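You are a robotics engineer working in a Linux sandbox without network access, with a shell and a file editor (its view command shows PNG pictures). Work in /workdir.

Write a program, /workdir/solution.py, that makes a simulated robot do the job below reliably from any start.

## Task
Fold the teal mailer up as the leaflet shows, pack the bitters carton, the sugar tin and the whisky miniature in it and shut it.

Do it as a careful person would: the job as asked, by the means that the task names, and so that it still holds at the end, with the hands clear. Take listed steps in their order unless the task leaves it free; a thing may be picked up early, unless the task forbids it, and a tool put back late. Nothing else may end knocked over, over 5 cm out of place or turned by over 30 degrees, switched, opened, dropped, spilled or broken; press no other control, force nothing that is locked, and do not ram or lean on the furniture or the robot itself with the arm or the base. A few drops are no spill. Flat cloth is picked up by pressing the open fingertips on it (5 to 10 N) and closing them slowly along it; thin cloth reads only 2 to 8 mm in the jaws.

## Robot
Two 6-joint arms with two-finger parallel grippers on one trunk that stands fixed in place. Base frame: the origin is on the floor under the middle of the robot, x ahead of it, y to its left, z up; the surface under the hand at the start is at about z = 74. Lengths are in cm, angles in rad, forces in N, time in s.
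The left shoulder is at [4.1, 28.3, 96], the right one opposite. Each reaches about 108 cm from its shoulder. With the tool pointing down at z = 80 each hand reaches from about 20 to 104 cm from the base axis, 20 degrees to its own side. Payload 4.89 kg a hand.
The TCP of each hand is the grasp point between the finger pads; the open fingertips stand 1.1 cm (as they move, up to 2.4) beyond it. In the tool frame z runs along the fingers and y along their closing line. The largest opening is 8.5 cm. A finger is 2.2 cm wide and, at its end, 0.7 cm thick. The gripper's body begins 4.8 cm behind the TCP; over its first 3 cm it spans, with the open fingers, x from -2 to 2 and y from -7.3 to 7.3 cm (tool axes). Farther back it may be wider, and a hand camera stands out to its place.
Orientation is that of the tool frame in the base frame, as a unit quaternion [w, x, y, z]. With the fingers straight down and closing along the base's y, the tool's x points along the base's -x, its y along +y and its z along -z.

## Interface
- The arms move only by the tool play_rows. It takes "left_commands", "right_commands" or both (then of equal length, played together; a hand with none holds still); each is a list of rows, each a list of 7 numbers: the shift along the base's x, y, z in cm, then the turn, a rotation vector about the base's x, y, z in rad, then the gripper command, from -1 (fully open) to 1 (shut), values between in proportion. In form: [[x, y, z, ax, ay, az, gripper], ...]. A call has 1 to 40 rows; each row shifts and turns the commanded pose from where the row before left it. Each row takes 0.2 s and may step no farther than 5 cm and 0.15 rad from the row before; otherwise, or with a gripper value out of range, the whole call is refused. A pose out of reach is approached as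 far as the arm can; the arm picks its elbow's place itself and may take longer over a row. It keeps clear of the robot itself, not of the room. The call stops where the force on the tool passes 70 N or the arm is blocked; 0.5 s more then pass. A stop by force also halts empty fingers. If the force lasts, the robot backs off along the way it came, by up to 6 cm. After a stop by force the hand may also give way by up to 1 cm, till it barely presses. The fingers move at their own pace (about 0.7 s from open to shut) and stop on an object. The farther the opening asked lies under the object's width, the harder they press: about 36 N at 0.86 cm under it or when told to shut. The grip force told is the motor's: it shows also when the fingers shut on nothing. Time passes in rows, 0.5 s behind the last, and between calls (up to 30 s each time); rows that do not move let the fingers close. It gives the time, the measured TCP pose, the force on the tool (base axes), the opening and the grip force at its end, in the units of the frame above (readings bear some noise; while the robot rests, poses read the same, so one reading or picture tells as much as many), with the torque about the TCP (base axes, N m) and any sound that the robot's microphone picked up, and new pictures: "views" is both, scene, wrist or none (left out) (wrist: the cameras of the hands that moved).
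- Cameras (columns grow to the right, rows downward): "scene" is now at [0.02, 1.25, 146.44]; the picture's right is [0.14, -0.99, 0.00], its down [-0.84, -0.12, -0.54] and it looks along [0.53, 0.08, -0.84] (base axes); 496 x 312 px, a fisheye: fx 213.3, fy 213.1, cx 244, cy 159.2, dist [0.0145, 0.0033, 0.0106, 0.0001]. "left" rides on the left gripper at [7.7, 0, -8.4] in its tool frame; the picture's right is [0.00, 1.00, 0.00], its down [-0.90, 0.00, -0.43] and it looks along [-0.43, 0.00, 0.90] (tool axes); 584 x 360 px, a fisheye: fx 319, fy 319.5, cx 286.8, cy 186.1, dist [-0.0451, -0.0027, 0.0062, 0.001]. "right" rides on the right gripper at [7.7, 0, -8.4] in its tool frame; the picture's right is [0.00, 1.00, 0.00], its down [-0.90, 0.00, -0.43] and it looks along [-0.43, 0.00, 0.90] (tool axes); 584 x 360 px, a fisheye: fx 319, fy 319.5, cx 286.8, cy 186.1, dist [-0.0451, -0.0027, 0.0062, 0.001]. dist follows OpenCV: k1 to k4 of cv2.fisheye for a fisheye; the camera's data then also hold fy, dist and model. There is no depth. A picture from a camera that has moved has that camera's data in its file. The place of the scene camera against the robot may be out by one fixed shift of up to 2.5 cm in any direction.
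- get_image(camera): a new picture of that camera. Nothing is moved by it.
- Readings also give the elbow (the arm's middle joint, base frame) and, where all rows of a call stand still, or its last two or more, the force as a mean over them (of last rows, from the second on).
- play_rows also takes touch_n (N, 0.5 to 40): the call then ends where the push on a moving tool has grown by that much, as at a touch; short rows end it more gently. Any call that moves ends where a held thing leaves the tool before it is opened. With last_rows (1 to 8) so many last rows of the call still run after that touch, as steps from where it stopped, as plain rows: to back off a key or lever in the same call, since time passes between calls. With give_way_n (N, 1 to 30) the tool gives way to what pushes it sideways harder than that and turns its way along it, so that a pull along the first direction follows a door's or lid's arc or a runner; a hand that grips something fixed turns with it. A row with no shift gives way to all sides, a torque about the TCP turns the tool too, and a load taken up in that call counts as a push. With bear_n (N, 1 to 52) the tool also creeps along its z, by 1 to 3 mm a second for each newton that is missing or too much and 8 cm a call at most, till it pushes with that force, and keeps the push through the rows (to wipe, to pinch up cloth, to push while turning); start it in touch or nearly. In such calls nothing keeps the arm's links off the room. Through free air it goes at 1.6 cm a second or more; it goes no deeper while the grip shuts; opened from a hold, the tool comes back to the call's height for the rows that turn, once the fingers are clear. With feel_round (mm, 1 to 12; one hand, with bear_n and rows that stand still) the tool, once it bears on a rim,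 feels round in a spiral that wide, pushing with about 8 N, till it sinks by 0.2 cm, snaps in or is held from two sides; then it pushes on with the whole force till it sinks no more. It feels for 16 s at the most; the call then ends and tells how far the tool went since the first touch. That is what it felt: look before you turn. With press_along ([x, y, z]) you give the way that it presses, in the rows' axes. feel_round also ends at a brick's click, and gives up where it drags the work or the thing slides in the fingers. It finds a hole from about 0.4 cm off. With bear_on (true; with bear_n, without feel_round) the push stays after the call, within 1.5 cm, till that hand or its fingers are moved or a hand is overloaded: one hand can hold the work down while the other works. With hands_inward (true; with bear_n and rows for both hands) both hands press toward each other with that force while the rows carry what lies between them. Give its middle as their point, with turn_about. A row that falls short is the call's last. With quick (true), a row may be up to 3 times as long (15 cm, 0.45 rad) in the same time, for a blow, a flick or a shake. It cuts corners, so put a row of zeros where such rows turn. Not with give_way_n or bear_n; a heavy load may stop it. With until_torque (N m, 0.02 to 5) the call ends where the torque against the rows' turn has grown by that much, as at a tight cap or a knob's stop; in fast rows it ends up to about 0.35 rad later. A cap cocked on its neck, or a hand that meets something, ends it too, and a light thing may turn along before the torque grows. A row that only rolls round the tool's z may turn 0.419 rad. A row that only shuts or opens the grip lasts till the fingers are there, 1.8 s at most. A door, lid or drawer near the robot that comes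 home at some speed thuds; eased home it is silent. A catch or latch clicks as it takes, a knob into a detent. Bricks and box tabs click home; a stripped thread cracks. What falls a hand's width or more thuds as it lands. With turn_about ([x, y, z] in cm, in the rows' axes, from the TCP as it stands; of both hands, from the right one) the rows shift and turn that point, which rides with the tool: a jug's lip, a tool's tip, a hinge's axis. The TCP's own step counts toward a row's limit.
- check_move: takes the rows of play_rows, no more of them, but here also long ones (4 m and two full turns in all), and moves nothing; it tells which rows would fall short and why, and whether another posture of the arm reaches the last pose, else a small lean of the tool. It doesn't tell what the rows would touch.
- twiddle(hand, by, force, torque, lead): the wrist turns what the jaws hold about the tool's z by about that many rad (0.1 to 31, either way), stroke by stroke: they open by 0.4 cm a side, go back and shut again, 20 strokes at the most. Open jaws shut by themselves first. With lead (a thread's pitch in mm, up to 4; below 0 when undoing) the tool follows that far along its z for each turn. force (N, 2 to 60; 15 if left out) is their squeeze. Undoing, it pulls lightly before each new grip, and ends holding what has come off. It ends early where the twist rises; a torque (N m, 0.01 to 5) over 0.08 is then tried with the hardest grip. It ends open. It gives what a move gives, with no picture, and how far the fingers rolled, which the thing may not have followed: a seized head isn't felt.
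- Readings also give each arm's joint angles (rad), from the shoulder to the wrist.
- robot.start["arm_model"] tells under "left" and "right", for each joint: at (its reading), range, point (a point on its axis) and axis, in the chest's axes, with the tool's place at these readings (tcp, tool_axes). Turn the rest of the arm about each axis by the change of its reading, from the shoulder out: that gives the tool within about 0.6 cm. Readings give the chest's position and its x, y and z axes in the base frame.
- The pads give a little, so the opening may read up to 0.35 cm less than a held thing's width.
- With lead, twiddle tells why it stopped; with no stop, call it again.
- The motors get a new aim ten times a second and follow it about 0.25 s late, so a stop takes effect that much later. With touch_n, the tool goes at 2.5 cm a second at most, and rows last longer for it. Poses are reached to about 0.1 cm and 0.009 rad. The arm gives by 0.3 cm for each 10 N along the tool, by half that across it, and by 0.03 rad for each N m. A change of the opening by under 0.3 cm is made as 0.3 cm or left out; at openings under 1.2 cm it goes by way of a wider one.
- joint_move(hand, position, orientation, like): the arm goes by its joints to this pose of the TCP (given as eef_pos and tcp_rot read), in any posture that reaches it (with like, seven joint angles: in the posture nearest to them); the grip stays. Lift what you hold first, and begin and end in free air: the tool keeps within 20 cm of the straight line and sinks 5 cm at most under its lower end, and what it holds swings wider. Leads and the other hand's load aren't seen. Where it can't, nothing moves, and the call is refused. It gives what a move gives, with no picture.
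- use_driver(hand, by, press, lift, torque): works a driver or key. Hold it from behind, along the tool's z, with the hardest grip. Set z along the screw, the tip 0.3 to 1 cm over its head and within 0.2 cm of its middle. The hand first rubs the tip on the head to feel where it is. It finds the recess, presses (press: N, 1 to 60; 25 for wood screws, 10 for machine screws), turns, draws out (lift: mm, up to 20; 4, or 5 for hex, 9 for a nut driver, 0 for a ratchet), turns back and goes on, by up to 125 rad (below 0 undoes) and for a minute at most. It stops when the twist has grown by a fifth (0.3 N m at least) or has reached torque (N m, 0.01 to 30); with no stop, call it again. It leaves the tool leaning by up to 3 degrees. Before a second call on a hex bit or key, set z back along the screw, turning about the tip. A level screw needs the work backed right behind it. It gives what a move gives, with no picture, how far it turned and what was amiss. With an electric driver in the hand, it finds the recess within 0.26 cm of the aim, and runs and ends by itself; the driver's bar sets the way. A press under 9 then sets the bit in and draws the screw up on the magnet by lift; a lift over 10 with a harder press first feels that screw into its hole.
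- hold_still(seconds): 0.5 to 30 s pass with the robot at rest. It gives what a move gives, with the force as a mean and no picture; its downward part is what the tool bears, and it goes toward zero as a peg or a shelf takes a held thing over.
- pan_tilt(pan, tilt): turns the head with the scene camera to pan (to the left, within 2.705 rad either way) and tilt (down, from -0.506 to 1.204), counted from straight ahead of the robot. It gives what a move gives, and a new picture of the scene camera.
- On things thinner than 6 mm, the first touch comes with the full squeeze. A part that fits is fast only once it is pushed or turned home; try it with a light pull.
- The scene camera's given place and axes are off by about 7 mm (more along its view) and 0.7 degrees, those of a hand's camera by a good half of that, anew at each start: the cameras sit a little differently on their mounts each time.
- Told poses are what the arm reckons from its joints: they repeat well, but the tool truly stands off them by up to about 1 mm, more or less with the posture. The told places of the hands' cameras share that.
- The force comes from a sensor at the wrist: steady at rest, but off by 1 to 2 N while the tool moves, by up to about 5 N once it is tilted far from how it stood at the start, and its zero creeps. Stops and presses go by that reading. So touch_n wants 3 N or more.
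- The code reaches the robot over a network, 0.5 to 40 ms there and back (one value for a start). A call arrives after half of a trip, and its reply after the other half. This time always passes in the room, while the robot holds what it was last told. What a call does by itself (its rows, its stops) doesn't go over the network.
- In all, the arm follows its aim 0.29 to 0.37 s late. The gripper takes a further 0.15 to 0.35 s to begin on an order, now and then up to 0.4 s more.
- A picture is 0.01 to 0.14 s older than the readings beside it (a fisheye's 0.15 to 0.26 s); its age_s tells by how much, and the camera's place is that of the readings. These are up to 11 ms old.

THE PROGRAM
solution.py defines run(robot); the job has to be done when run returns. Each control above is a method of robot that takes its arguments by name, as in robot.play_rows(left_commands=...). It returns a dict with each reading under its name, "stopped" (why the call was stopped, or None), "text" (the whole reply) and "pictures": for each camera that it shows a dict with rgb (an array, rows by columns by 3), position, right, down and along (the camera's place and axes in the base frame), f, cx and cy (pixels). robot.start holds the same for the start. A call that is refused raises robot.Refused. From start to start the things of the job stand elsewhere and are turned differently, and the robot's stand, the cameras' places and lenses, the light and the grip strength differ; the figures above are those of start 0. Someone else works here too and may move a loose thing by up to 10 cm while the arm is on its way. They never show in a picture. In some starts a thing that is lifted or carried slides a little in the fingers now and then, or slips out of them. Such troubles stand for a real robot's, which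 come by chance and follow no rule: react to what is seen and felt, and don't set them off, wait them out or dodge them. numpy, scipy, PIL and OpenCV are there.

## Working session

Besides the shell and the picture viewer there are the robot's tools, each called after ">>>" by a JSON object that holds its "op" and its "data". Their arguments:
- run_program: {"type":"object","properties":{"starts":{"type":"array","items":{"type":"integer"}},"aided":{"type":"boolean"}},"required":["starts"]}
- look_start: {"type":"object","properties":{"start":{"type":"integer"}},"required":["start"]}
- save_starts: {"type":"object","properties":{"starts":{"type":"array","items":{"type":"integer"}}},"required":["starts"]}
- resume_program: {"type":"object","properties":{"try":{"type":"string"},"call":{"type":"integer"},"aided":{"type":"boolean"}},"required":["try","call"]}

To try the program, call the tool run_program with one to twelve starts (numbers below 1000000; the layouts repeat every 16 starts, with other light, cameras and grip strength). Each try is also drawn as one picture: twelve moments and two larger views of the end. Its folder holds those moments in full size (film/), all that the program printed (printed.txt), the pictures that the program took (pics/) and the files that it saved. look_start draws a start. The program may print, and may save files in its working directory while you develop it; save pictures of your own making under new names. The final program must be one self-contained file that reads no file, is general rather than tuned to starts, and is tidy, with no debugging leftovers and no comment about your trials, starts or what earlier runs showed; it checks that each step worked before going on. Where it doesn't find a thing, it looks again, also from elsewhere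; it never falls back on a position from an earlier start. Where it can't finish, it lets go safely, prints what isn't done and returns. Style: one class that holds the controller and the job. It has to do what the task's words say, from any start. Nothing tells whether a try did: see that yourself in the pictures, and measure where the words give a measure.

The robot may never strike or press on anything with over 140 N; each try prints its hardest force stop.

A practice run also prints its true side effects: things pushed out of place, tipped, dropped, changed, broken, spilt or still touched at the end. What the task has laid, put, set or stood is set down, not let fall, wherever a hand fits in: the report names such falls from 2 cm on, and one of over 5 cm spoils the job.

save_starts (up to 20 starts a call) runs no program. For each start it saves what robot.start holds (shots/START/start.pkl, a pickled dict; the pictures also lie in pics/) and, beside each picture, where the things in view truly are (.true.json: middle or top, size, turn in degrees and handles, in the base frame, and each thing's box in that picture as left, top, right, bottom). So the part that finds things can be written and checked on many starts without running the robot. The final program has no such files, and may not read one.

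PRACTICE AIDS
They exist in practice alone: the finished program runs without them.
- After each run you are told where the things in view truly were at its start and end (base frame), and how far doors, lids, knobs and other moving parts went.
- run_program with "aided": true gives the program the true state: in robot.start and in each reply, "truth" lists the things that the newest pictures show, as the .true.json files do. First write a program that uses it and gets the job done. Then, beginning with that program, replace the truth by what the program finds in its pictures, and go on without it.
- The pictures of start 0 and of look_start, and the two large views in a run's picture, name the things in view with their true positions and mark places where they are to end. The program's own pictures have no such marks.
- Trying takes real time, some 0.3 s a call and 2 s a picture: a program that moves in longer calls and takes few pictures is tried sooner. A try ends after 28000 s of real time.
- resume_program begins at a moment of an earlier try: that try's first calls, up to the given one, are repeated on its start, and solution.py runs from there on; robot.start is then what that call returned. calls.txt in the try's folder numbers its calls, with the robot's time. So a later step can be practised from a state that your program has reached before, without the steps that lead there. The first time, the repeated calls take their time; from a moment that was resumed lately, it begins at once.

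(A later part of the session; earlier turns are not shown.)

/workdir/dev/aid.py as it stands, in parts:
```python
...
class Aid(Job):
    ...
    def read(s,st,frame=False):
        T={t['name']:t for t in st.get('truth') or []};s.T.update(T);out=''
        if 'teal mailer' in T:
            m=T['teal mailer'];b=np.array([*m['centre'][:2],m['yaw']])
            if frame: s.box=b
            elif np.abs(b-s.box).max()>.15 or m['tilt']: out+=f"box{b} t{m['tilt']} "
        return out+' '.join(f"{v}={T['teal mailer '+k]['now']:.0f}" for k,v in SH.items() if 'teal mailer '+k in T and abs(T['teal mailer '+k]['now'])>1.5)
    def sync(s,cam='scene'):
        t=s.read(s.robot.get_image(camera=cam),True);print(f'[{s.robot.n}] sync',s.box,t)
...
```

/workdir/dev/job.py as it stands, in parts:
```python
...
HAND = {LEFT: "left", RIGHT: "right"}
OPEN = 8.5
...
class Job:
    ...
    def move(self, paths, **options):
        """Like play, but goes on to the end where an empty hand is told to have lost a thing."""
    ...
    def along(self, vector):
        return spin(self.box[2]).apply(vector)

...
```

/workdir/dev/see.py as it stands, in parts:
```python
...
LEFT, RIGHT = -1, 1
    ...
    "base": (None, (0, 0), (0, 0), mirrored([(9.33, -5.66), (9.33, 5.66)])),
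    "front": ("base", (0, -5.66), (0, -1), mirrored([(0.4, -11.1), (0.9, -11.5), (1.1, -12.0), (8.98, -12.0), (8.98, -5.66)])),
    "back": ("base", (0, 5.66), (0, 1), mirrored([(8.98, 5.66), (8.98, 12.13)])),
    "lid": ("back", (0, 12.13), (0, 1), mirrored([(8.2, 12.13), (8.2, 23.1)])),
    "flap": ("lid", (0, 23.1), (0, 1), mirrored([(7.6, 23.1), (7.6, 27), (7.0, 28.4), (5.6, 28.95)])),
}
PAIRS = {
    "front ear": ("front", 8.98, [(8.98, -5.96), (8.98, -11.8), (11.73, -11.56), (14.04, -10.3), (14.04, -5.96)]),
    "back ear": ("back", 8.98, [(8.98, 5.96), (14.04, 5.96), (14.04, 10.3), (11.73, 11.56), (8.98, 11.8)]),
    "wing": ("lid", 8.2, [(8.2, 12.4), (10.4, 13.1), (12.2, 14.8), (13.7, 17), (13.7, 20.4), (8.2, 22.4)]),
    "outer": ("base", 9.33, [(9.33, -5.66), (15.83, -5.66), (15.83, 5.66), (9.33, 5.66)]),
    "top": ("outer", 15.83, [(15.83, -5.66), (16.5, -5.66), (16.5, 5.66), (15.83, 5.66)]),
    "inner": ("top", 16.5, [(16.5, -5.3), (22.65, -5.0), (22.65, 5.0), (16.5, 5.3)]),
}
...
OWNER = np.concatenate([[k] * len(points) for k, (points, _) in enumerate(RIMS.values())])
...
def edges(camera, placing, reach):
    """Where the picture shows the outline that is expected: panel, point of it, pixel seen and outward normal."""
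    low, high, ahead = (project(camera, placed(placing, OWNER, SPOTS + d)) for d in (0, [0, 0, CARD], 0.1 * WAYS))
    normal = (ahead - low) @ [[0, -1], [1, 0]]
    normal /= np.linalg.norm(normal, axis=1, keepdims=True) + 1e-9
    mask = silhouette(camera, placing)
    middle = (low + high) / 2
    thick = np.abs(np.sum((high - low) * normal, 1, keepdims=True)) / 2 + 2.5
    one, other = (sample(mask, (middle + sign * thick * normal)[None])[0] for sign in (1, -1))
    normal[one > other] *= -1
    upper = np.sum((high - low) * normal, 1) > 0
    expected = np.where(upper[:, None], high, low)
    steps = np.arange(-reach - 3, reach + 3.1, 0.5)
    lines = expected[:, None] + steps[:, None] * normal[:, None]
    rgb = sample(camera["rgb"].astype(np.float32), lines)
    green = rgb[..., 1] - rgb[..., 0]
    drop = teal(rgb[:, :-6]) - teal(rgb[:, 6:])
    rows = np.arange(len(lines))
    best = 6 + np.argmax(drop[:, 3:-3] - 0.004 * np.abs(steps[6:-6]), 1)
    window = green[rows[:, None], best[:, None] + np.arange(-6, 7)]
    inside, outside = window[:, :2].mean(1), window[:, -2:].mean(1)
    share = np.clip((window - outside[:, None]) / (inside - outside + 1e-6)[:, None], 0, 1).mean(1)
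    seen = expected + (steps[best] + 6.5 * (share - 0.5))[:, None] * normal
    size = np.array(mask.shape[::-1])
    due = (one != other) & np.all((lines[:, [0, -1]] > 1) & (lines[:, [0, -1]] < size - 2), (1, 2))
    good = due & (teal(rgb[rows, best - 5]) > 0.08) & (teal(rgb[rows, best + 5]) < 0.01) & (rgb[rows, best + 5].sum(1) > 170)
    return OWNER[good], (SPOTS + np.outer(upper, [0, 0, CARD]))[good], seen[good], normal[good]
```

View /workdir/tmp/m.png

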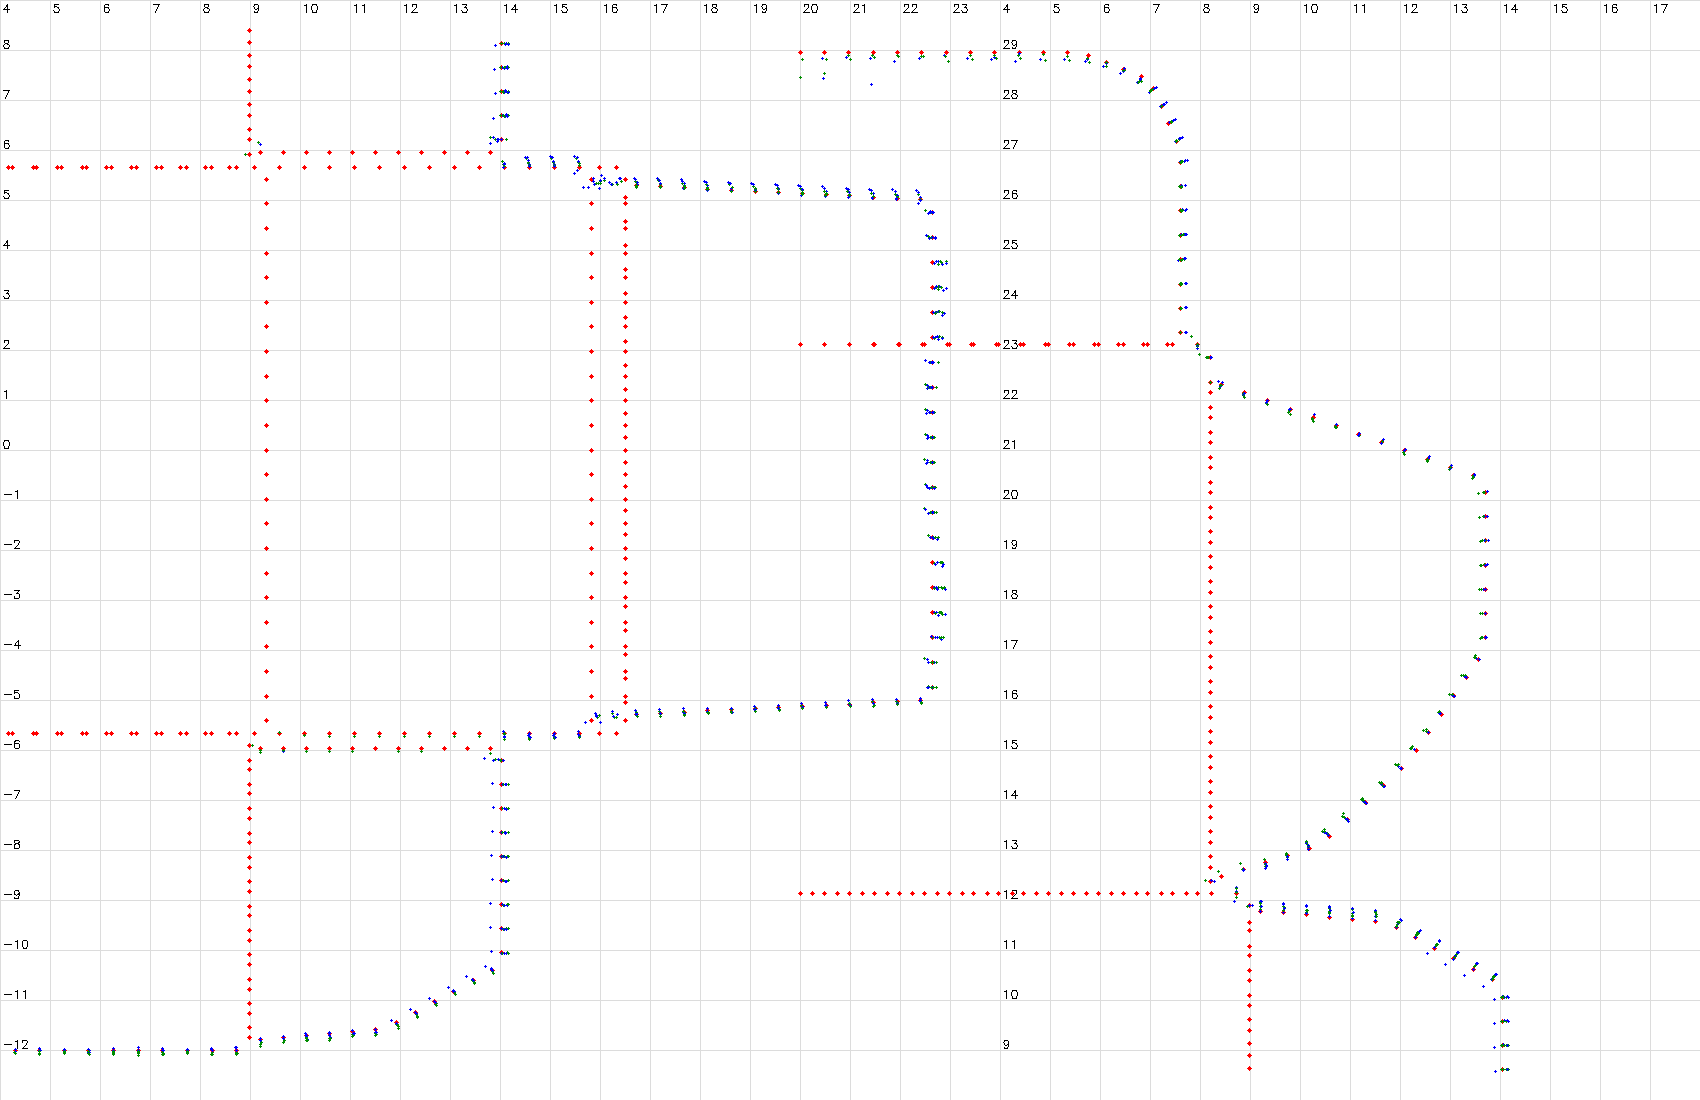

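```bash
cd /workdir; python3 - <<'E'
s=open('dev/see.py').read()
s=s.replace('''[(0.4, -11.1), (0.9, -11.5), (1.1, -12.0), (8.98, -12.0), (8.98, -5.66)]''','''[(0.4, -11.1), (0.9, -11.5), (1.1, -12.03), (8.98, -12.03), (8.98, -5.66)]''')
s=s.replace('''[(7.6, 23.1), (7.6, 27), (7.0, 28.4), (5.6, 28.95)]''','''[(7.65, 23.1), (7.65, 27), (7.0, 28.3), (5.6, 28.87)]''')
s=s.replace('''[(8.98, -5.96), (8.98, -11.8), (11.73, -11.56), (14.04, -10.3), (14.04, -5.96)]''','''[(8.98, -5.96), (8.98, -11.88), (11.75, -11.66), (14.1, -10.35), (14.1, -5.96)]''')
s=s.replace('''[(8.98, 5.96), (14.04, 5.96), (14.04, 10.3), (11.73, 11.56), (8.98, 11.8)]''','''[(8.98, 5.96), (14.1, 5.96), (14.1, 10.35), (11.75, 11.66), (8.98, 11.88)]''')
s=s.replace('''[(15.83, -5.66), (16.5, -5.66), (16.5, 5.66), (15.83, 5.66)]''','''[(15.83, -5.33), (16.5, -5.33), (16.5, 5.33), (15.83, 5.33)]''')
s=s.replace('''[(16.5, -5.3), (22.65, -5.0), (22.65, 5.0), (16.5, 5.3)]''','''[(16.5, -5.33), (22.65, -5.03), (22.65, 5.03), (16.5, 5.33)]''')
s=s.replace('''    upper = np.sum((high - low) * normal, 1) > 0
''','''    upper = np.array([(camera["position"] - shift) @ turn[:, 2] > 0 for turn, shift in placing.values()])[OWNER]
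''')
open('dev/see.py','w').write(s)
E
python3 tmp/t1.py 2>&1 | tail -2
cat > solution.py <<'E'
import sys; sys.path.insert(0,'/workdir/dev')
from aid import *
def run(robot):
    j=Aid(robot); j.sync()
    c=j.box[:2]+j.along([0,6,0])[:2]
    x=float(np.clip(c[0],55,72))
    def P(k,dx,dy,z,roll): return np.array([x+dx,c[1]+k*-dy,74+z,0,0,roll*k,OPEN])
    for v in ((-6,24,30,0),(0,14,26,90),(6,11,15,0)):
        j.move({k:[P(k,*v)] for k in HAND},step=5,views='none')
        for k in HAND: j.read(robot.get_image(camera=HAND[k]))
        if v[3]==90: j.read(robot.get_image(camera='scene'))
    j.move({k:[P(k,0,30,15,0)] for k in HAND},step=5)
    for n in ('bitters carton','sugar tin','whisky miniature'):
        if n not in j.T: print('no',n); continue
        t=j.T[n];k=LEFT if 'whisky' in n else RIGHT
        j.move({k:[np.array([t['centre'][0]+2,t['centre'][1],74+10,0,0,0,OPEN])]},step=5)
        robot.get_image(camera=HAND[k])
        print(n,t['centre'],t['yaw'])
E
```

```text
[ 60.61   5.19 -81.39   0.1    0.28  -0.52  -0.21  -0.13  -0.41] [328, 320, 231, 168, 200, 202] 0.35
[ 60.61   5.18 -81.39   0.1    0.28  -0.52  -0.21  -0.13  -0.41] [326, 319, 231, 169, 201, 202] 0.35
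```

>>> {"op": "run_program", "data": {"starts": [1,2,3,4,8,14], "aided": true}}

```text
start 1: the program ran to its end; ended at 16 s after 18 calls; force stops 0; side effects: none; picture: runs/036_start1/film.png
truly, at the start (base frame, cm): teal mailer middle [74.2, -13.7, 74.1], turned -63.0 degrees; bitters carton middle [75.3, -45.9, 74.9], turned -174.0 degrees; teal mailer inside top [74.5, -13.5, 74.3], turned -63.0 degrees; sugar tin middle [64.2, -47.2, 74.9], turned 134.0 degrees; whisky miniature middle [84.8, 33.4, 75.0], turned -11.0 degrees; teal mailer left inner wall middle [65.3, 4.0, 74.1], turned to 0.0 degrees (shut 90.0, open 0.0); teal mailer left wall top middle [66.9, 0.8, 74.1], turned to 0.0 degrees (shut 90.0, open 0.0); teal mailer left outer wall middle [68.5, -2.4, 74.1], turned to -0.0 degrees (shut 90.0, open 0.0); teal mailer left front ear middle [61.2, -7.3, 74.1], turned to -0.0 degrees (shut 90.0, open 0.0); teal mailer left back ear middle [76.8, 0.6, 74.1], turned to 0.0 degrees (shut 90.0, open 0.0); teal mailer right front ear middle [71.5, -27.9, 74.1], turned to -0.0 degrees (shut 90.0, open 0.0); teal mailer left lid wing middle [85.2, 3.8, 74.1], turned to 0.0 degrees (shut 90.0, open 0.0); teal mailer front wall middle [66.3, -17.6, 74.1], turned to 0.0 degrees (shut 90.0, open 0.0); teal mailer right inner wall middle [83.1, -31.3, 74.1], turned to 0.0 degrees (shut 90.0, open 0.0); teal mailer back wall middle [82.2, -9.6, 74.1], turned to -0.0 degrees (shut 90.0, open 0.0); teal mailer right wall top middle [81.5, -28.1, 74.1], turned to 0.0 degrees (shut 90.0, open 0.0)
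truly, at the end (base frame, cm): teal mailer middle [74.2, -13.7, 74.1], turned -63.0 degrees; bitters carton middle [75.3, -45.9, 74.9], turned -174.0 degrees; teal mailer inside top [74.5, -13.5, 74.3], turned -63.0 degrees; sugar tin middle [64.2, -47.2, 74.9], turned 134.0 degrees; whisky miniature middle [84.8, 33.4, 75.0], turned -11.0 degrees; teal mailer right front ear middle [71.5, -27.9, 74.1], turned to -0.0 degrees (shut 90.0, open 0.0); teal mailer right inner wall middle [83.1, -31.3, 74.1], turned to 0.0 degrees (shut 90.0, open 0.0); teal mailer right wall top middle [81.5, -28.1, 74.1], turned to 0.0 degrees (shut 90.0, open 0.0); teal mailer right outer wall middle [79.9, -24.9, 74.1], turned to -0.0 degrees (shut 90.0, open 0.0); teal mailer left lid wing middle [85.2, 3.8, 74.1], turned to 0.0 degrees (shut 90.0, open 0.0); teal mailer front wall middle [66.3, -17.6, 74.1], turned to 0.0 degrees (shut 90.0, open 0.0); teal mailer left back ear middle [76.8, 0.6, 74.1], turned to 0.0 degrees (shut 90.0, open 0.0); teal mailer right back ear middle [87.2, -20.0, 74.1], turned to 0.0 degrees (shut 90.0, open 0.0); teal mailer left inner wall middle [65.3, 4.0, 74.1], turned to 0.0 degrees (shut 90.0, open 0.0); teal mailer tuck flap middle [97.4, -1.9, 74.1], turned to -0.0 degrees (shut 90.0, open 0.0); teal mailer left wall top middle [66.9, 0.8, 74.1], turned to 0.0 degrees (shut 90.0, open 0.0)
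truly, parts that move: teal mailer left inner wall turns from 90 (shut) to 0 (open) degrees: 0 at the start, 0 to 0 on the way, 0 at the end; teal mailer left wall top turns from 90 (shut) to 0 (open) degrees: 0 at the start, 0 to 0 on the way, 0 at the end; teal mailer left outer wall turns from 90 (shut) to 0 (open) degrees: -0 at the start, -0 to -0 on the way, -0 at the end; teal mailer left front ear turns from 90 (shut) to 0 (open) degrees: -0 at the start, -0 to -0 on the way, -0 at the end; teal mailer left back ear turns from 90 (shut) to 0 (open) degrees: 0 at the start, 0 to 0 on the way, 0 at the end; teal mailer right front ear turns from 90 (shut) to 0 (open) degrees: -0 at the start, -0 to -0 on the way, -0 at the end; teal mailer left lid wing turns from 90 (shut) to 0 (open) degrees: 0 at the start, 0 to 0 on the way, 0 at the end; teal mailer front wall turns from 90 (shut) to 0 (open) degrees: 0 at the start, 0 to 0 on the way, 0 at the end
[1] sync [ 74.2 -13.7 -63. ] 
bitters carton [75.3, -45.9, 74.9] -174.0
sugar tin [64.2, -47.2, 74.9] 134.0
whisky miniature [84.8, 33.4, 75.0] -11.0

start 2: the program ran to its end; ended at 13 s after 18 calls; force stops 0; side effects: none; picture: runs/036_start2/film.png
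truly, at the start (base frame, cm): teal mailer middle [77.2, -2.3, 74.1], turned -23.0 degrees; bitters carton middle [67.3, -33.2, 74.9], turned 158.0 degrees; teal mailer inside top [77.4, -1.9, 74.3], turned -23.0 degrees; sugar tin middle [66.2, -21.1, 74.9], turned 107.0 degrees; whisky miniature middle [73.9, 34.9, 75.0], turned 73.0 degrees; teal mailer left back ear middle [70.0, 10.2, 74.1], turned to 0.0 degrees (shut 90.0, open 0.0); teal mailer left lid wing middle [74.3, 18.1, 74.1], turned to 0.0 degrees (shut 90.0, open 0.0); teal mailer left inner wall middle [59.0, 5.3, 74.1], turned to -0.0 degrees (shut 90.0, open 0.0); teal mailer left wall top middle [62.3, 4.0, 74.1], turned to -0.0 degrees (shut 90.0, open 0.0); teal mailer left outer wall middle [65.6, 2.6, 74.1], turned to -0.0 degrees (shut 90.0, open 0.0); teal mailer left front ear middle [63.2, -5.9, 74.1], turned to -0.0 degrees (shut 90.0, open 0.0); teal mailer lid middle [84.0, 14.0, 74.1], turned to -0.0 degrees (shut 90.0, open 0.0); teal mailer back wall middle [80.7, 5.9, 74.1], turned to -0.0 degrees (shut 90.0, open 0.0); teal mailer front wall middle [73.8, -10.5, 74.1], turned to 0.0 degrees (shut 90.0, open 0.0); teal mailer tuck flap middle [87.3, 21.7, 74.1], turned to -0.0 degrees (shut 90.0, open 0.0); teal mailer right lid wing middle [93.8, 9.9, 74.1], turned to 0.0 degrees (shut 90.0, open 0.0)
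truly, at the end (base frame, cm): teal mailer middle [77.2, -2.3, 74.1], turned -23.0 degrees; bitters carton middle [67.3, -33.2, 74.9], turned 158.0 degrees; teal mailer inside top [77.4, -1.9, 74.3], turned -23.0 degrees; sugar tin middle [66.2, -21.1, 74.9], turned 107.0 degrees; whisky miniature middle [73.9, 34.9, 75.0], turned 73.0 degrees; teal mailer front wall middle [73.8, -10.5, 74.1], turned to 0.0 degrees (shut 90.0, open 0.0); teal mailer left front ear middle [63.2, -5.9, 74.1], turned to -0.0 degrees (shut 90.0, open 0.0); teal mailer left lid wing middle [74.3, 18.1, 74.1], turned to 0.0 degrees (shut 90.0, open 0.0); teal mailer right front ear middle [84.4, -14.8, 74.1], turned to -0.0 degrees (shut 90.0, open 0.0); teal mailer tuck flap middle [87.3, 21.7, 74.1], turned to -0.0 degrees (shut 90.0, open 0.0); teal mailer lid middle [84.0, 14.0, 74.1], turned to -0.0 degrees (shut 90.0, open 0.0); teal mailer left outer wall middle [65.6, 2.6, 74.1], turned to -0.0 degrees (shut 90.0, open 0.0); teal mailer right outer wall middle [88.8, -7.2, 74.1], turned to -0.0 degrees (shut 90.0, open 0.0); teal mailer left back ear middle [70.0, 10.2, 74.1], turned to 0.0 degrees (shut 90.0, open 0.0); teal mailer left wall top middle [62.3, 4.0, 74.1], turned to -0.0 degrees (shut 90.0, open 0.0); teal mailer right wall top middle [92.1, -8.6, 74.1], turned to 0.0 degrees (shut 90.0, open 0.0)
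truly, parts that move: teal mailer left back ear turns from 90 (shut) to 0 (open) degrees: 0 at the start, 0 to 0 on the way, 0 at the end; teal mailer left lid wing turns from 90 (shut) to 0 (open) degrees: 0 at the start, 0 to 0 on the way, 0 at the end; teal mailer left inner wall turns from 90 (shut) to 0 (open) degrees: -0 at the start, -0 to -0 on the way, -0 at the end; teal mailer left wall top turns from 90 (shut) to 0 (open) degrees: -0 at the start, -0 to -0 on the way, -0 at the end; teal mailer left outer wall turns from 90 (shut) to 0 (open) degrees: -0 at the start, -0 to -0 on the way, -0 at the end; teal mailer left front ear turns from 90 (shut) to 0 (open) degrees: -0 at the start, -0 to -0 on the way, -0 at the end; teal mailer lid turns from 90 (shut) to 0 (open) degrees: -0 at the start, -0 to -0 on the way, -0 at the end; teal mailer back wall turns from 90 (shut) to 0 (open) degrees: -0 at the start, -0 to -0 on the way, -0 at the end
[1] sync [ 77.2  -2.3 -23. ] 
bitters carton [67.3, -33.2, 74.9] 158.0
sugar tin [66.2, -21.1, 74.9] 107.0
whisky miniature [73.9, 34.9, 75.0] 73.0

start 3: the program ran to its end; ended at 15 s after 18 calls; force stops 0; side effects: none; picture: runs/036_start3/film.png
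truly, at the start (base frame, cm): teal mailer middle [71.9, 10.0, 74.1], turned -29.0 degrees; bitters carton middle [83.6, -23.5, 74.9], turned -143.0 degrees; teal mailer inside top [72.1, 10.3, 74.3], turned -29.0 degrees; sugar tin middle [52.9, -0.5, 74.9], turned -138.0 degrees; whisky miniature middle [56.4, 43.0, 75.0], turned -140.0 degrees; teal mailer left inner wall middle [54.7, 19.5, 74.1], turned to 0.0 degrees (shut 90.0, open 0.0); teal mailer left wall top middle [57.8, 17.8, 74.1], turned to 0.0 degrees (shut 90.0, open 0.0); teal mailer left back ear middle [66.1, 23.2, 74.1], turned to 0.0 degrees (shut 90.0, open 0.0); teal mailer left outer wall middle [60.9, 16.0, 74.1], turned to -0.0 degrees (shut 90.0, open 0.0); teal mailer left lid wing middle [71.1, 30.6, 74.1], turned to 0.0 degrees (shut 90.0, open 0.0); teal mailer left front ear middle [57.6, 7.8, 74.1], turned to -0.0 degrees (shut 90.0, open 0.0); teal mailer back wall middle [76.2, 17.8, 74.1], turned to -0.0 degrees (shut 90.0, open 0.0); teal mailer lid middle [80.4, 25.5, 74.1], turned to -0.0 degrees (shut 90.0, open 0.0); teal mailer front wall middle [67.7, 2.2, 74.1], turned to 0.0 degrees (shut 90.0, open 0.0); teal mailer tuck flap middle [84.5, 32.8, 74.1], turned to -0.0 degrees (shut 90.0, open 0.0); teal mailer right front ear middle [77.8, -3.2, 74.1], turned to -0.0 degrees (shut 90.0, open 0.0)
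truly, at the end (base frame, cm): teal mailer middle [71.9, 10.0, 74.1], turned -29.0 degrees; bitters carton middle [83.6, -23.5, 74.9], turned -143.0 degrees; teal mailer inside top [72.1, 10.3, 74.3], turned -29.0 degrees; sugar tin middle [52.9, -0.5, 74.9], turned -138.0 degrees; whisky miniature middle [56.4, 43.0, 75.0], turned -140.0 degrees; teal mailer left front ear middle [57.6, 7.8, 74.1], turned to -0.0 degrees (shut 90.0, open 0.0); teal mailer front wall middle [67.7, 2.2, 74.1], turned to 0.0 degrees (shut 90.0, open 0.0); teal mailer left outer wall middle [60.9, 16.0, 74.1], turned to -0.0 degrees (shut 90.0, open 0.0); teal mailer left lid wing middle [71.1, 30.6, 74.1], turned to 0.0 degrees (shut 90.0, open 0.0); teal mailer left wall top middle [57.8, 17.8, 74.1], turned to 0.0 degrees (shut 90.0, open 0.0); teal mailer left inner wall middle [54.7, 19.5, 74.1], turned to 0.0 degrees (shut 90.0, open 0.0); teal mailer left back ear middle [66.1, 23.2, 74.1], turned to 0.0 degrees (shut 90.0, open 0.0); teal mailer right front ear middle [77.8, -3.2, 74.1], turned to -0.0 degrees (shut 90.0, open 0.0); teal mailer tuck flap middle [84.5, 32.8, 74.1], turned to -0.0 degrees (shut 90.0, open 0.0); teal mailer back wall middle [76.2, 17.8, 74.1], turned to -0.0 degrees (shut 90.0, open 0.0); teal mailer lid middle [80.4, 25.5, 74.1], turned to -0.0 degrees (shut 90.0, open 0.0)
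truly, parts that move: teal mailer left inner wall turns from 90 (shut) to 0 (open) degrees: 0 at the start, 0 to 0 on the way, 0 at the end; teal mailer left wall top turns from 90 (shut) to 0 (open) degrees: 0 at the start, 0 to 0 on the way, 0 at the end; teal mailer left back ear turns from 90 (shut) to 0 (open) degrees: 0 at the start, 0 to 0 on the way, 0 at the end; teal mailer left outer wall turns from 90 (shut) to 0 (open) degrees: -0 at the start, -0 to -0 on the way, -0 at the end; teal mailer left lid wing turns from 90 (shut) to 0 (open) degrees: 0 at the start, 0 to 0 on the way, 0 at the end; teal mailer left front ear turns from 90 (shut) to 0 (open) degrees: -0 at the start, -0 to -0 on the way, -0 at the end; teal mailer back wall turns from 90 (shut) to 0 (open) degrees: -0 at the start, -0 to -0 on the way, -0 at the end; teal mailer lid turns from 90 (shut) to 0 (open) degrees: -0 at the start, -0 to -0 on the way, -0 at the end
[1] sync [ 71.9  10.  -29. ] 
bitters carton [83.6, -23.5, 74.9] -143.0
sugar tin [52.9, -0.5, 74.9] -138.0
whisky miniature [56.4, 43.0, 75.0] -140.0

start 4: the program ran to its end; ended at 14 s after 18 calls; force stops 0; side effects: none; picture: runs/036_start4/film.png
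truly, at the start (base frame, cm): teal mailer middle [68.3, -12.7, 74.1], turned 120.0 degrees; bitters carton middle [74.3, -41.1, 74.9], turned 12.0 degrees; teal mailer inside top [68.0, -12.9, 74.3], turned 120.0 degrees; sugar tin middle [61.6, -54.1, 74.9], turned -148.0 degrees; whisky miniature middle [79.8, 23.2, 75.0], turned -35.0 degrees; teal mailer right wall top middle [60.1, 1.2, 74.1], turned to 0.0 degrees (shut 90.0, open 0.0); teal mailer right inner wall middle [58.3, 4.3, 74.1], turned to 0.0 degrees (shut 90.0, open 0.0); teal mailer right outer wall middle [61.9, -1.8, 74.1], turned to -0.0 degrees (shut 90.0, open 0.0); teal mailer right front ear middle [70.1, 1.6, 74.1], turned to -0.0 degrees (shut 90.0, open 0.0); teal mailer right back ear middle [54.9, -7.2, 74.1], turned to 0.0 degrees (shut 90.0, open 0.0); teal mailer front wall middle [76.0, -8.2, 74.1], turned to 0.0 degrees (shut 90.0, open 0.0); teal mailer back wall middle [60.6, -17.2, 74.1], turned to -0.0 degrees (shut 90.0, open 0.0); teal mailer left lid wing middle [58.4, -30.8, 74.1], turned to 0.0 degrees (shut 90.0, open 0.0); teal mailer right lid wing middle [47.7, -12.5, 74.1], turned to -0.0 degrees (shut 90.0, open 0.0); teal mailer left back ear middle [66.5, -27.1, 74.1], turned to 0.0 degrees (shut 90.0, open 0.0); teal mailer lid middle [53.1, -21.6, 74.1], turned to -0.0 degrees (shut 90.0, open 0.0)
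truly, at the end (base frame, cm): teal mailer middle [68.3, -12.7, 74.1], turned 120.0 degrees; bitters carton middle [74.3, -41.1, 74.9], turned 12.0 degrees; teal mailer inside top [68.0, -12.9, 74.3], turned 120.0 degrees; sugar tin middle [61.6, -54.1, 74.9], turned -148.0 degrees; whisky miniature middle [79.8, 23.2, 75.0], turned -35.0 degrees; teal mailer left lid wing middle [58.4, -30.8, 74.1], turned to 0.0 degrees (shut 90.0, open 0.0); teal mailer right front ear middle [70.1, 1.6, 74.1], turned to -0.0 degrees (shut 90.0, open 0.0); teal mailer left back ear middle [66.5, -27.1, 74.1], turned to 0.0 degrees (shut 90.0, open 0.0); teal mailer left inner wall middle [78.3, -29.7, 74.1], turned to 0.0 degrees (shut 90.0, open 0.0); teal mailer right inner wall middle [58.3, 4.3, 74.1], turned to 0.0 degrees (shut 90.0, open 0.0); teal mailer left wall top middle [76.5, -26.7, 74.1], turned to 0.0 degrees (shut 90.0, open 0.0); teal mailer right wall top middle [60.1, 1.2, 74.1], turned to 0.0 degrees (shut 90.0, open 0.0); teal mailer right outer wall middle [61.9, -1.8, 74.1], turned to -0.0 degrees (shut 90.0, open 0.0); teal mailer front wall middle [76.0, -8.2, 74.1], turned to 0.0 degrees (shut 90.0, open 0.0); teal mailer left outer wall middle [74.7, -23.6, 74.1], turned to -0.0 degrees (shut 90.0, open 0.0); teal mailer tuck flap middle [45.8, -25.9, 74.1], turned to -0.0 degrees (shut 90.0, open 0.0)
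truly, parts that move: teal mailer right wall top turns from 90 (shut) to 0 (open) degrees: 0 at the start, 0 to 0 on the way, 0 at the end; teal mailer right inner wall turns from 90 (shut) to 0 (open) degrees: 0 at the start, 0 to 0 on the way, 0 at the end; teal mailer right outer wall turns from 90 (shut) to 0 (open) degrees: -0 at the start, -0 to -0 on the way, -0 at the end; teal mailer right front ear turns from 90 (shut) to 0 (open) degrees: -0 at the start, -0 to -0 on the way, -0 at the end; teal mailer right back ear turns from 90 (shut) to 0 (open) degrees: 0 at the start, 0 to 0 on the way, 0 at the end; teal mailer front wall turns from 90 (shut) to 0 (open) degrees: 0 at the start, 0 to 0 on the way, 0 at the end; teal mailer back wall turns from 90 (shut) to 0 (open) degrees: -0 at the start, -0 to -0 on the way, -0 at the end; teal mailer left lid wing turns from 90 (shut) to 0 (open) degrees: 0 at the start, 0 to 0 on the way, 0 at the end
[1] sync [ 68.3 -12.7 120. ] 
bitters carton [74.3, -41.1, 74.9] 12.0
sugar tin [61.6, -54.1, 74.9] -148.0
whisky miniature [79.8, 23.2, 75.0] -35.0

start 8: the program ran to its end; ended at 13 s after 18 calls; force stops 0; side effects: none; picture: runs/036_start8/film.png
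truly, at the start (base frame, cm): teal mailer middle [66.1, 3.9, 74.1], turned -154.0 degrees; bitters carton middle [70.5, -39.7, 74.9], turned 91.0 degrees; teal mailer inside top [66.2, 3.5, 74.3], turned -154.0 degrees; sugar tin middle [65.2, -26.5, 74.9], turned 100.0 degrees; whisky miniature middle [55.8, 30.3, 75.0], turned -166.0 degrees; teal mailer front wall middle [62.2, 11.9, 74.1], turned to 0.0 degrees (shut 90.0, open 0.0); teal mailer left front ear middle [72.6, 16.8, 74.1], turned to -0.0 degrees (shut 90.0, open 0.0); teal mailer tuck flap middle [77.4, -19.5, 74.1], turned to -0.0 degrees (shut 90.0, open 0.0); teal mailer right front ear middle [51.9, 6.8, 74.1], turned to -0.0 degrees (shut 90.0, open 0.0); teal mailer right lid wing middle [64.2, -16.6, 74.1], turned to 0.0 degrees (shut 90.0, open 0.0); teal mailer left outer wall middle [77.4, 9.4, 74.1], turned to -0.0 degrees (shut 90.0, open 0.0); teal mailer lid middle [73.7, -12.0, 74.1], turned to -0.0 degrees (shut 90.0, open 0.0); teal mailer right outer wall middle [54.7, -1.6, 74.1], turned to -0.0 degrees (shut 90.0, open 0.0); teal mailer left wall top middle [80.6, 10.9, 74.1], turned to 0.0 degrees (shut 90.0, open 0.0); teal mailer right wall top middle [51.5, -3.1, 74.1], turned to 0.0 degrees (shut 90.0, open 0.0); leaflet middle [97.6, -14.1, 87.3], turned -107.0 degrees
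truly, at the end (base frame, cm): teal mailer middle [66.1, 3.9, 74.1], turned -154.0 degrees; bitters carton middle [70.5, -39.7, 74.9], turned 91.0 degrees; teal mailer inside top [66.2, 3.5, 74.3], turned -154.0 degrees; sugar tin middle [65.2, -26.5, 74.9], turned 100.0 degrees; whisky miniature middle [55.8, 30.3, 75.0], turned -166.0 degrees; teal mailer right lid wing middle [64.2, -16.6, 74.1], turned to 0.0 degrees (shut 90.0, open 0.0); teal mailer tuck flap middle [77.4, -19.5, 74.1], turned to -0.0 degrees (shut 90.0, open 0.0); teal mailer lid middle [73.7, -12.0, 74.1], turned to -0.0 degrees (shut 90.0, open 0.0); teal mailer front wall middle [62.2, 11.9, 74.1], turned to 0.0 degrees (shut 90.0, open 0.0); teal mailer right back ear middle [59.5, -9.0, 74.1], turned to 0.0 degrees (shut 90.0, open 0.0); teal mailer left front ear middle [72.6, 16.8, 74.1], turned to -0.0 degrees (shut 90.0, open 0.0); teal mailer back wall middle [69.9, -4.1, 74.1], turned to -0.0 degrees (shut 90.0, open 0.0); teal mailer right front ear middle [51.9, 6.8, 74.1], turned to -0.0 degrees (shut 90.0, open 0.0); teal mailer left lid wing middle [83.3, -7.4, 74.1], turned to 0.0 degrees (shut 90.0, open 0.0); teal mailer right outer wall middle [54.7, -1.6, 74.1], turned to -0.0 degrees (shut 90.0, open 0.0); teal mailer right wall top middle [51.5, -3.1, 74.1], turned to 0.0 degrees (shut 90.0, open 0.0)
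truly, parts that move: teal mailer front wall turns from 90 (shut) to 0 (open) degrees: 0 at the start, 0 to 0 on the way, 0 at the end; teal mailer left front ear turns from 90 (shut) to 0 (open) degrees: -0 at the start, -0 to -0 on the way, -0 at the end; teal mailer tuck flap turns from 90 (shut) to 0 (open) degrees: -0 at the start, -0 to -0 on the way, -0 at the end; teal mailer right front ear turns from 90 (shut) to 0 (open) degrees: -0 at the start, -0 to -0 on the way, -0 at the end; teal mailer right lid wing turns from 90 (shut) to 0 (open) degrees: 0 at the start, 0 to 0 on the way, 0 at the end; teal mailer left outer wall turns from 90 (shut) to 0 (open) degrees: -0 at the start, -0 to -0 on the way, -0 at the end; teal mailer lid turns from 90 (shut) to 0 (open) degrees: -0 at the start, -0 to -0 on the way, -0 at the end; teal mailer right outer wall turns from 90 (shut) to 0 (open) degrees: -0 at the start, -0 to -0 on the way, -0 at the end
[1] sync [  66.1    3.9 -154. ] 
bitters carton [70.5, -39.7, 74.9] 91.0
sugar tin [65.2, -26.5, 74.9] 100.0
whisky miniature [55.8, 30.3, 75.0] -166.0

start 14: the program ran to its end; ended at 14 s after 18 calls; force stops 0; side effects: none; picture: runs/036_start14/film.png
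truly, at the start (base frame, cm): teal mailer middle [61.2, -1.7, 74.1], turned -115.0 degrees; bitters carton middle [57.6, -31.5, 74.9], turned 154.0 degrees; teal mailer inside top [61.5, -1.9, 74.3], turned -115.0 degrees; sugar tin middle [49.0, -43.7, 74.9], turned 85.0 degrees; whisky miniature middle [49.1, 31.5, 75.0], turned -107.0 degrees; teal mailer left front ear middle [58.0, 12.4, 74.1], turned to -0.0 degrees (shut 90.0, open 0.0); teal mailer front wall middle [53.1, 2.0, 74.1], turned to 0.0 degrees (shut 90.0, open 0.0); teal mailer left outer wall middle [66.4, 9.7, 74.1], turned to -0.0 degrees (shut 90.0, open 0.0); teal mailer left wall top middle [67.9, 13.0, 74.1], turned to 0.0 degrees (shut 90.0, open 0.0); teal mailer left inner wall middle [69.3, 16.2, 74.1], turned to 0.0 degrees (shut 90.0, open 0.0); teal mailer left back ear middle [73.9, 5.1, 74.1], turned to 0.0 degrees (shut 90.0, open 0.0); teal mailer right front ear middle [48.4, -8.6, 74.1], turned to -0.0 degrees (shut 90.0, open 0.0); teal mailer back wall middle [69.3, -5.4, 74.1], turned to -0.0 degrees (shut 90.0, open 0.0); teal mailer right outer wall middle [55.9, -13.2, 74.1], turned to -0.0 degrees (shut 90.0, open 0.0); teal mailer right inner wall middle [53.0, -19.7, 74.1], turned to 0.0 degrees (shut 90.0, open 0.0); teal mailer right wall top middle [54.4, -16.5, 74.1], turned to 0.0 degrees (shut 90.0, open 0.0)
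truly, at the end (base frame, cm): teal mailer middle [61.2, -1.7, 74.1], turned -115.0 degrees; bitters carton middle [57.6, -31.5, 74.9], turned 154.0 degrees; teal mailer inside top [61.5, -1.9, 74.3], turned -115.0 degrees; sugar tin middle [49.0, -43.7, 74.9], turned 85.0 degrees; whisky miniature middle [49.1, 31.5, 75.0], turned -107.0 degrees; teal mailer left front ear middle [58.0, 12.4, 74.1], turned to -0.0 degrees (shut 90.0, open 0.0); teal mailer left inner wall middle [69.3, 16.2, 74.1], turned to 0.0 degrees (shut 90.0, open 0.0); teal mailer right inner wall middle [53.0, -19.7, 74.1], turned to 0.0 degrees (shut 90.0, open 0.0); teal mailer left wall top middle [67.9, 13.0, 74.1], turned to 0.0 degrees (shut 90.0, open 0.0); teal mailer left outer wall middle [66.4, 9.7, 74.1], turned to -0.0 degrees (shut 90.0, open 0.0); teal mailer right wall top middle [54.4, -16.5, 74.1], turned to 0.0 degrees (shut 90.0, open 0.0); teal mailer front wall middle [53.1, 2.0, 74.1], turned to 0.0 degrees (shut 90.0, open 0.0); teal mailer right outer wall middle [55.9, -13.2, 74.1], turned to -0.0 degrees (shut 90.0, open 0.0); teal mailer right back ear middle [64.4, -15.8, 74.1], turned to 0.0 degrees (shut 90.0, open 0.0); teal mailer right lid wing middle [72.8, -18.7, 74.1], turned to 0.0 degrees (shut 90.0, open 0.0); teal mailer left back ear middle [73.9, 5.1, 74.1], turned to 0.0 degrees (shut 90.0, open 0.0)
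truly, parts that move: teal mailer left front ear turns from 90 (shut) to 0 (open) degrees: -0 at the start, -0 to -0 on the way, -0 at the end; teal mailer front wall turns from 90 (shut) to 0 (open) degrees: 0 at the start, 0 to 0 on the way, 0 at the end; teal mailer left outer wall turns from 90 (shut) to 0 (open) degrees: -0 at the start, -0 to -0 on the way, -0 at the end; teal mailer left wall top turns from 90 (shut) to 0 (open) degrees: 0 at the start, 0 to 0 on the way, 0 at the end; teal mailer left inner wall turns from 90 (shut) to 0 (open) degrees: 0 at the start, 0 to 0 on the way, 0 at the end; teal mailer left back ear turns from 90 (shut) to 0 (open) degrees: 0 at the start, 0 to 0 on the way, 0 at the end; teal mailer right front ear turns from 90 (shut) to 0 (open) degrees: -0 at the start, -0 to -0 on the way, -0 at the end; teal mailer back wall turns from 90 (shut) to 0 (open) degrees: -0 at the start, -0 to -0 on the way, -0 at the end
[1] sync [  61.2   -1.7 -115. ] 
bitters carton [57.6, -31.5, 74.9] 154.0
sugar tin [49.0, -43.7, 74.9] 85.0
whisky miniature [49.1, 31.5, 75.0] -107.0
```

```bash
cd /workdir; ls runs | tail -7; ls runs/036*/ runs/036*/pics | tr '\n' ' '
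```

```text
035_start0
036_start1
036_start14
036_start2
036_start3
036_start4
036_start8
runs/036_start1/: calls.txt film film.png pics printed.txt solution.py  runs/036_start1/pics: 000_left.json 000_left.png 000_right.json 000_right.png 000_scene.json 000_scene.png 001_scene.json 001_scene.png 003_left.json 003_left.png 004_right.json 004_right.png 007_left.json 007_left.png 008_right.json 008_right.png 009_scene.json 009_scene.png 011_left.json 011_left.png 012_right.json 012_right.png 016_right.json 016_right.png 018_right.json 018_right.png 020_left.json 020_left.png  runs/036_start14/: calls.txt film film.png pics printed.txt solution.py  runs/036_start14/pics: 000_left.json 000_left.png 000_right.json 000_right.png 000_scene.json 000_scene.png 001_scene.json 001_scene.png 003_left.json 003_left.png 004_right.json 004_right.png 006_left.json 006_left.png 007_right.json 007_right.png 008_scene.json 008_scene.png 010_left.json 010_left.png 011_right.json 011_right.png 015_right.json 015_right.png 017_right.json 017_right.png 019_left.json 019_left.png  runs/036_start2/: calls.txt film film.png pics printed.txt solution.py  runs/036_start2/pics: 000_left.json 000_left.png 000_right.json 000_right.png 000_scene.json 000_scene.png 001_scene.json 001_scene.png 003_left.json 003_left.png 004_right.json 004_right.png 006_left.json 006_left.png 007_right.json 007_right.png 008_scene.json 008_scene.png 010_left.json 010_left.png 011_right.json 011_right.png 015_right.json 015_right.png 017_right.json 017_right.png 019_left.json 019_left.png  runs/036_start3/: calls.txt film film.png pics printed.txt solution.py  runs/036_start3/pics: 000_left.json 000_left.png 000_right.json 000_right.png 000_scene.json 000_scene.png 001_scene.json 001_scene.png 003_left.json 003_left.png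 004_right.json 004_right.png 006_left.json 006_left.png 007_right.json 007_right.png 008_scene.json 008_scene.png 010_left.json 010_left.png 011_right.json 011_right.png 015_right.json 015_right.png 017_right.json 017_right.png 019_left.json 019_left.png  runs/036_start4/: calls.txt film film.png pics printed.txt solution.py  runs/036_start4/pics: 000_left.json 000_left.png 000_right.json 000_right.png 000_scene.json 000_scene.png 001_scene.json 001_scene.png 003_left.json 003_left.png 004_right.json 004_right.png 006_left.json 006_left.png 007_right.json 007_right.png 008_scene.json 008_scene.png 010_left.json 010_left.png 011_right.json 011_right.png 015_right.json 015_right.png 017_right.json 017_right.png 019_left.json 019_left.png  runs/036_start8/: calls.txt film film.png pics printed.txt solution.py  runs/036_start8/pics: 000_left.json 000_left.png 000_right.json 000_right.png 000_scene.json 000_scene.png 001_scene.json 001_scene.png 003_left.json 003_left.png 004_right.json 004_right.png 006_left.json 006_left.png 007_right.json 007_right.png 008_scene.json 008_scene.png 010_left.json 010_left.png 011_right.json 011_right.png 015_right.json 015_right.png 017_right.json 017_right.png 019_left.json 019_left.png 
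```

```bash
cd /workdir
python3 - <<'E'
import cv2,glob,numpy as np
rows=[]
for s in (1,2,3,4,8,14):
    fs=sorted(glob.glob(f'runs/036_start{s}/pics/*.png'))[-3:]
    rows.append(np.vstack([cv2.imread(f)[20:300,152:432] for f in fs]))
cv2.imwrite('tmp/m.png',np.hstack(rows))
E
```

```text
(no output)
```

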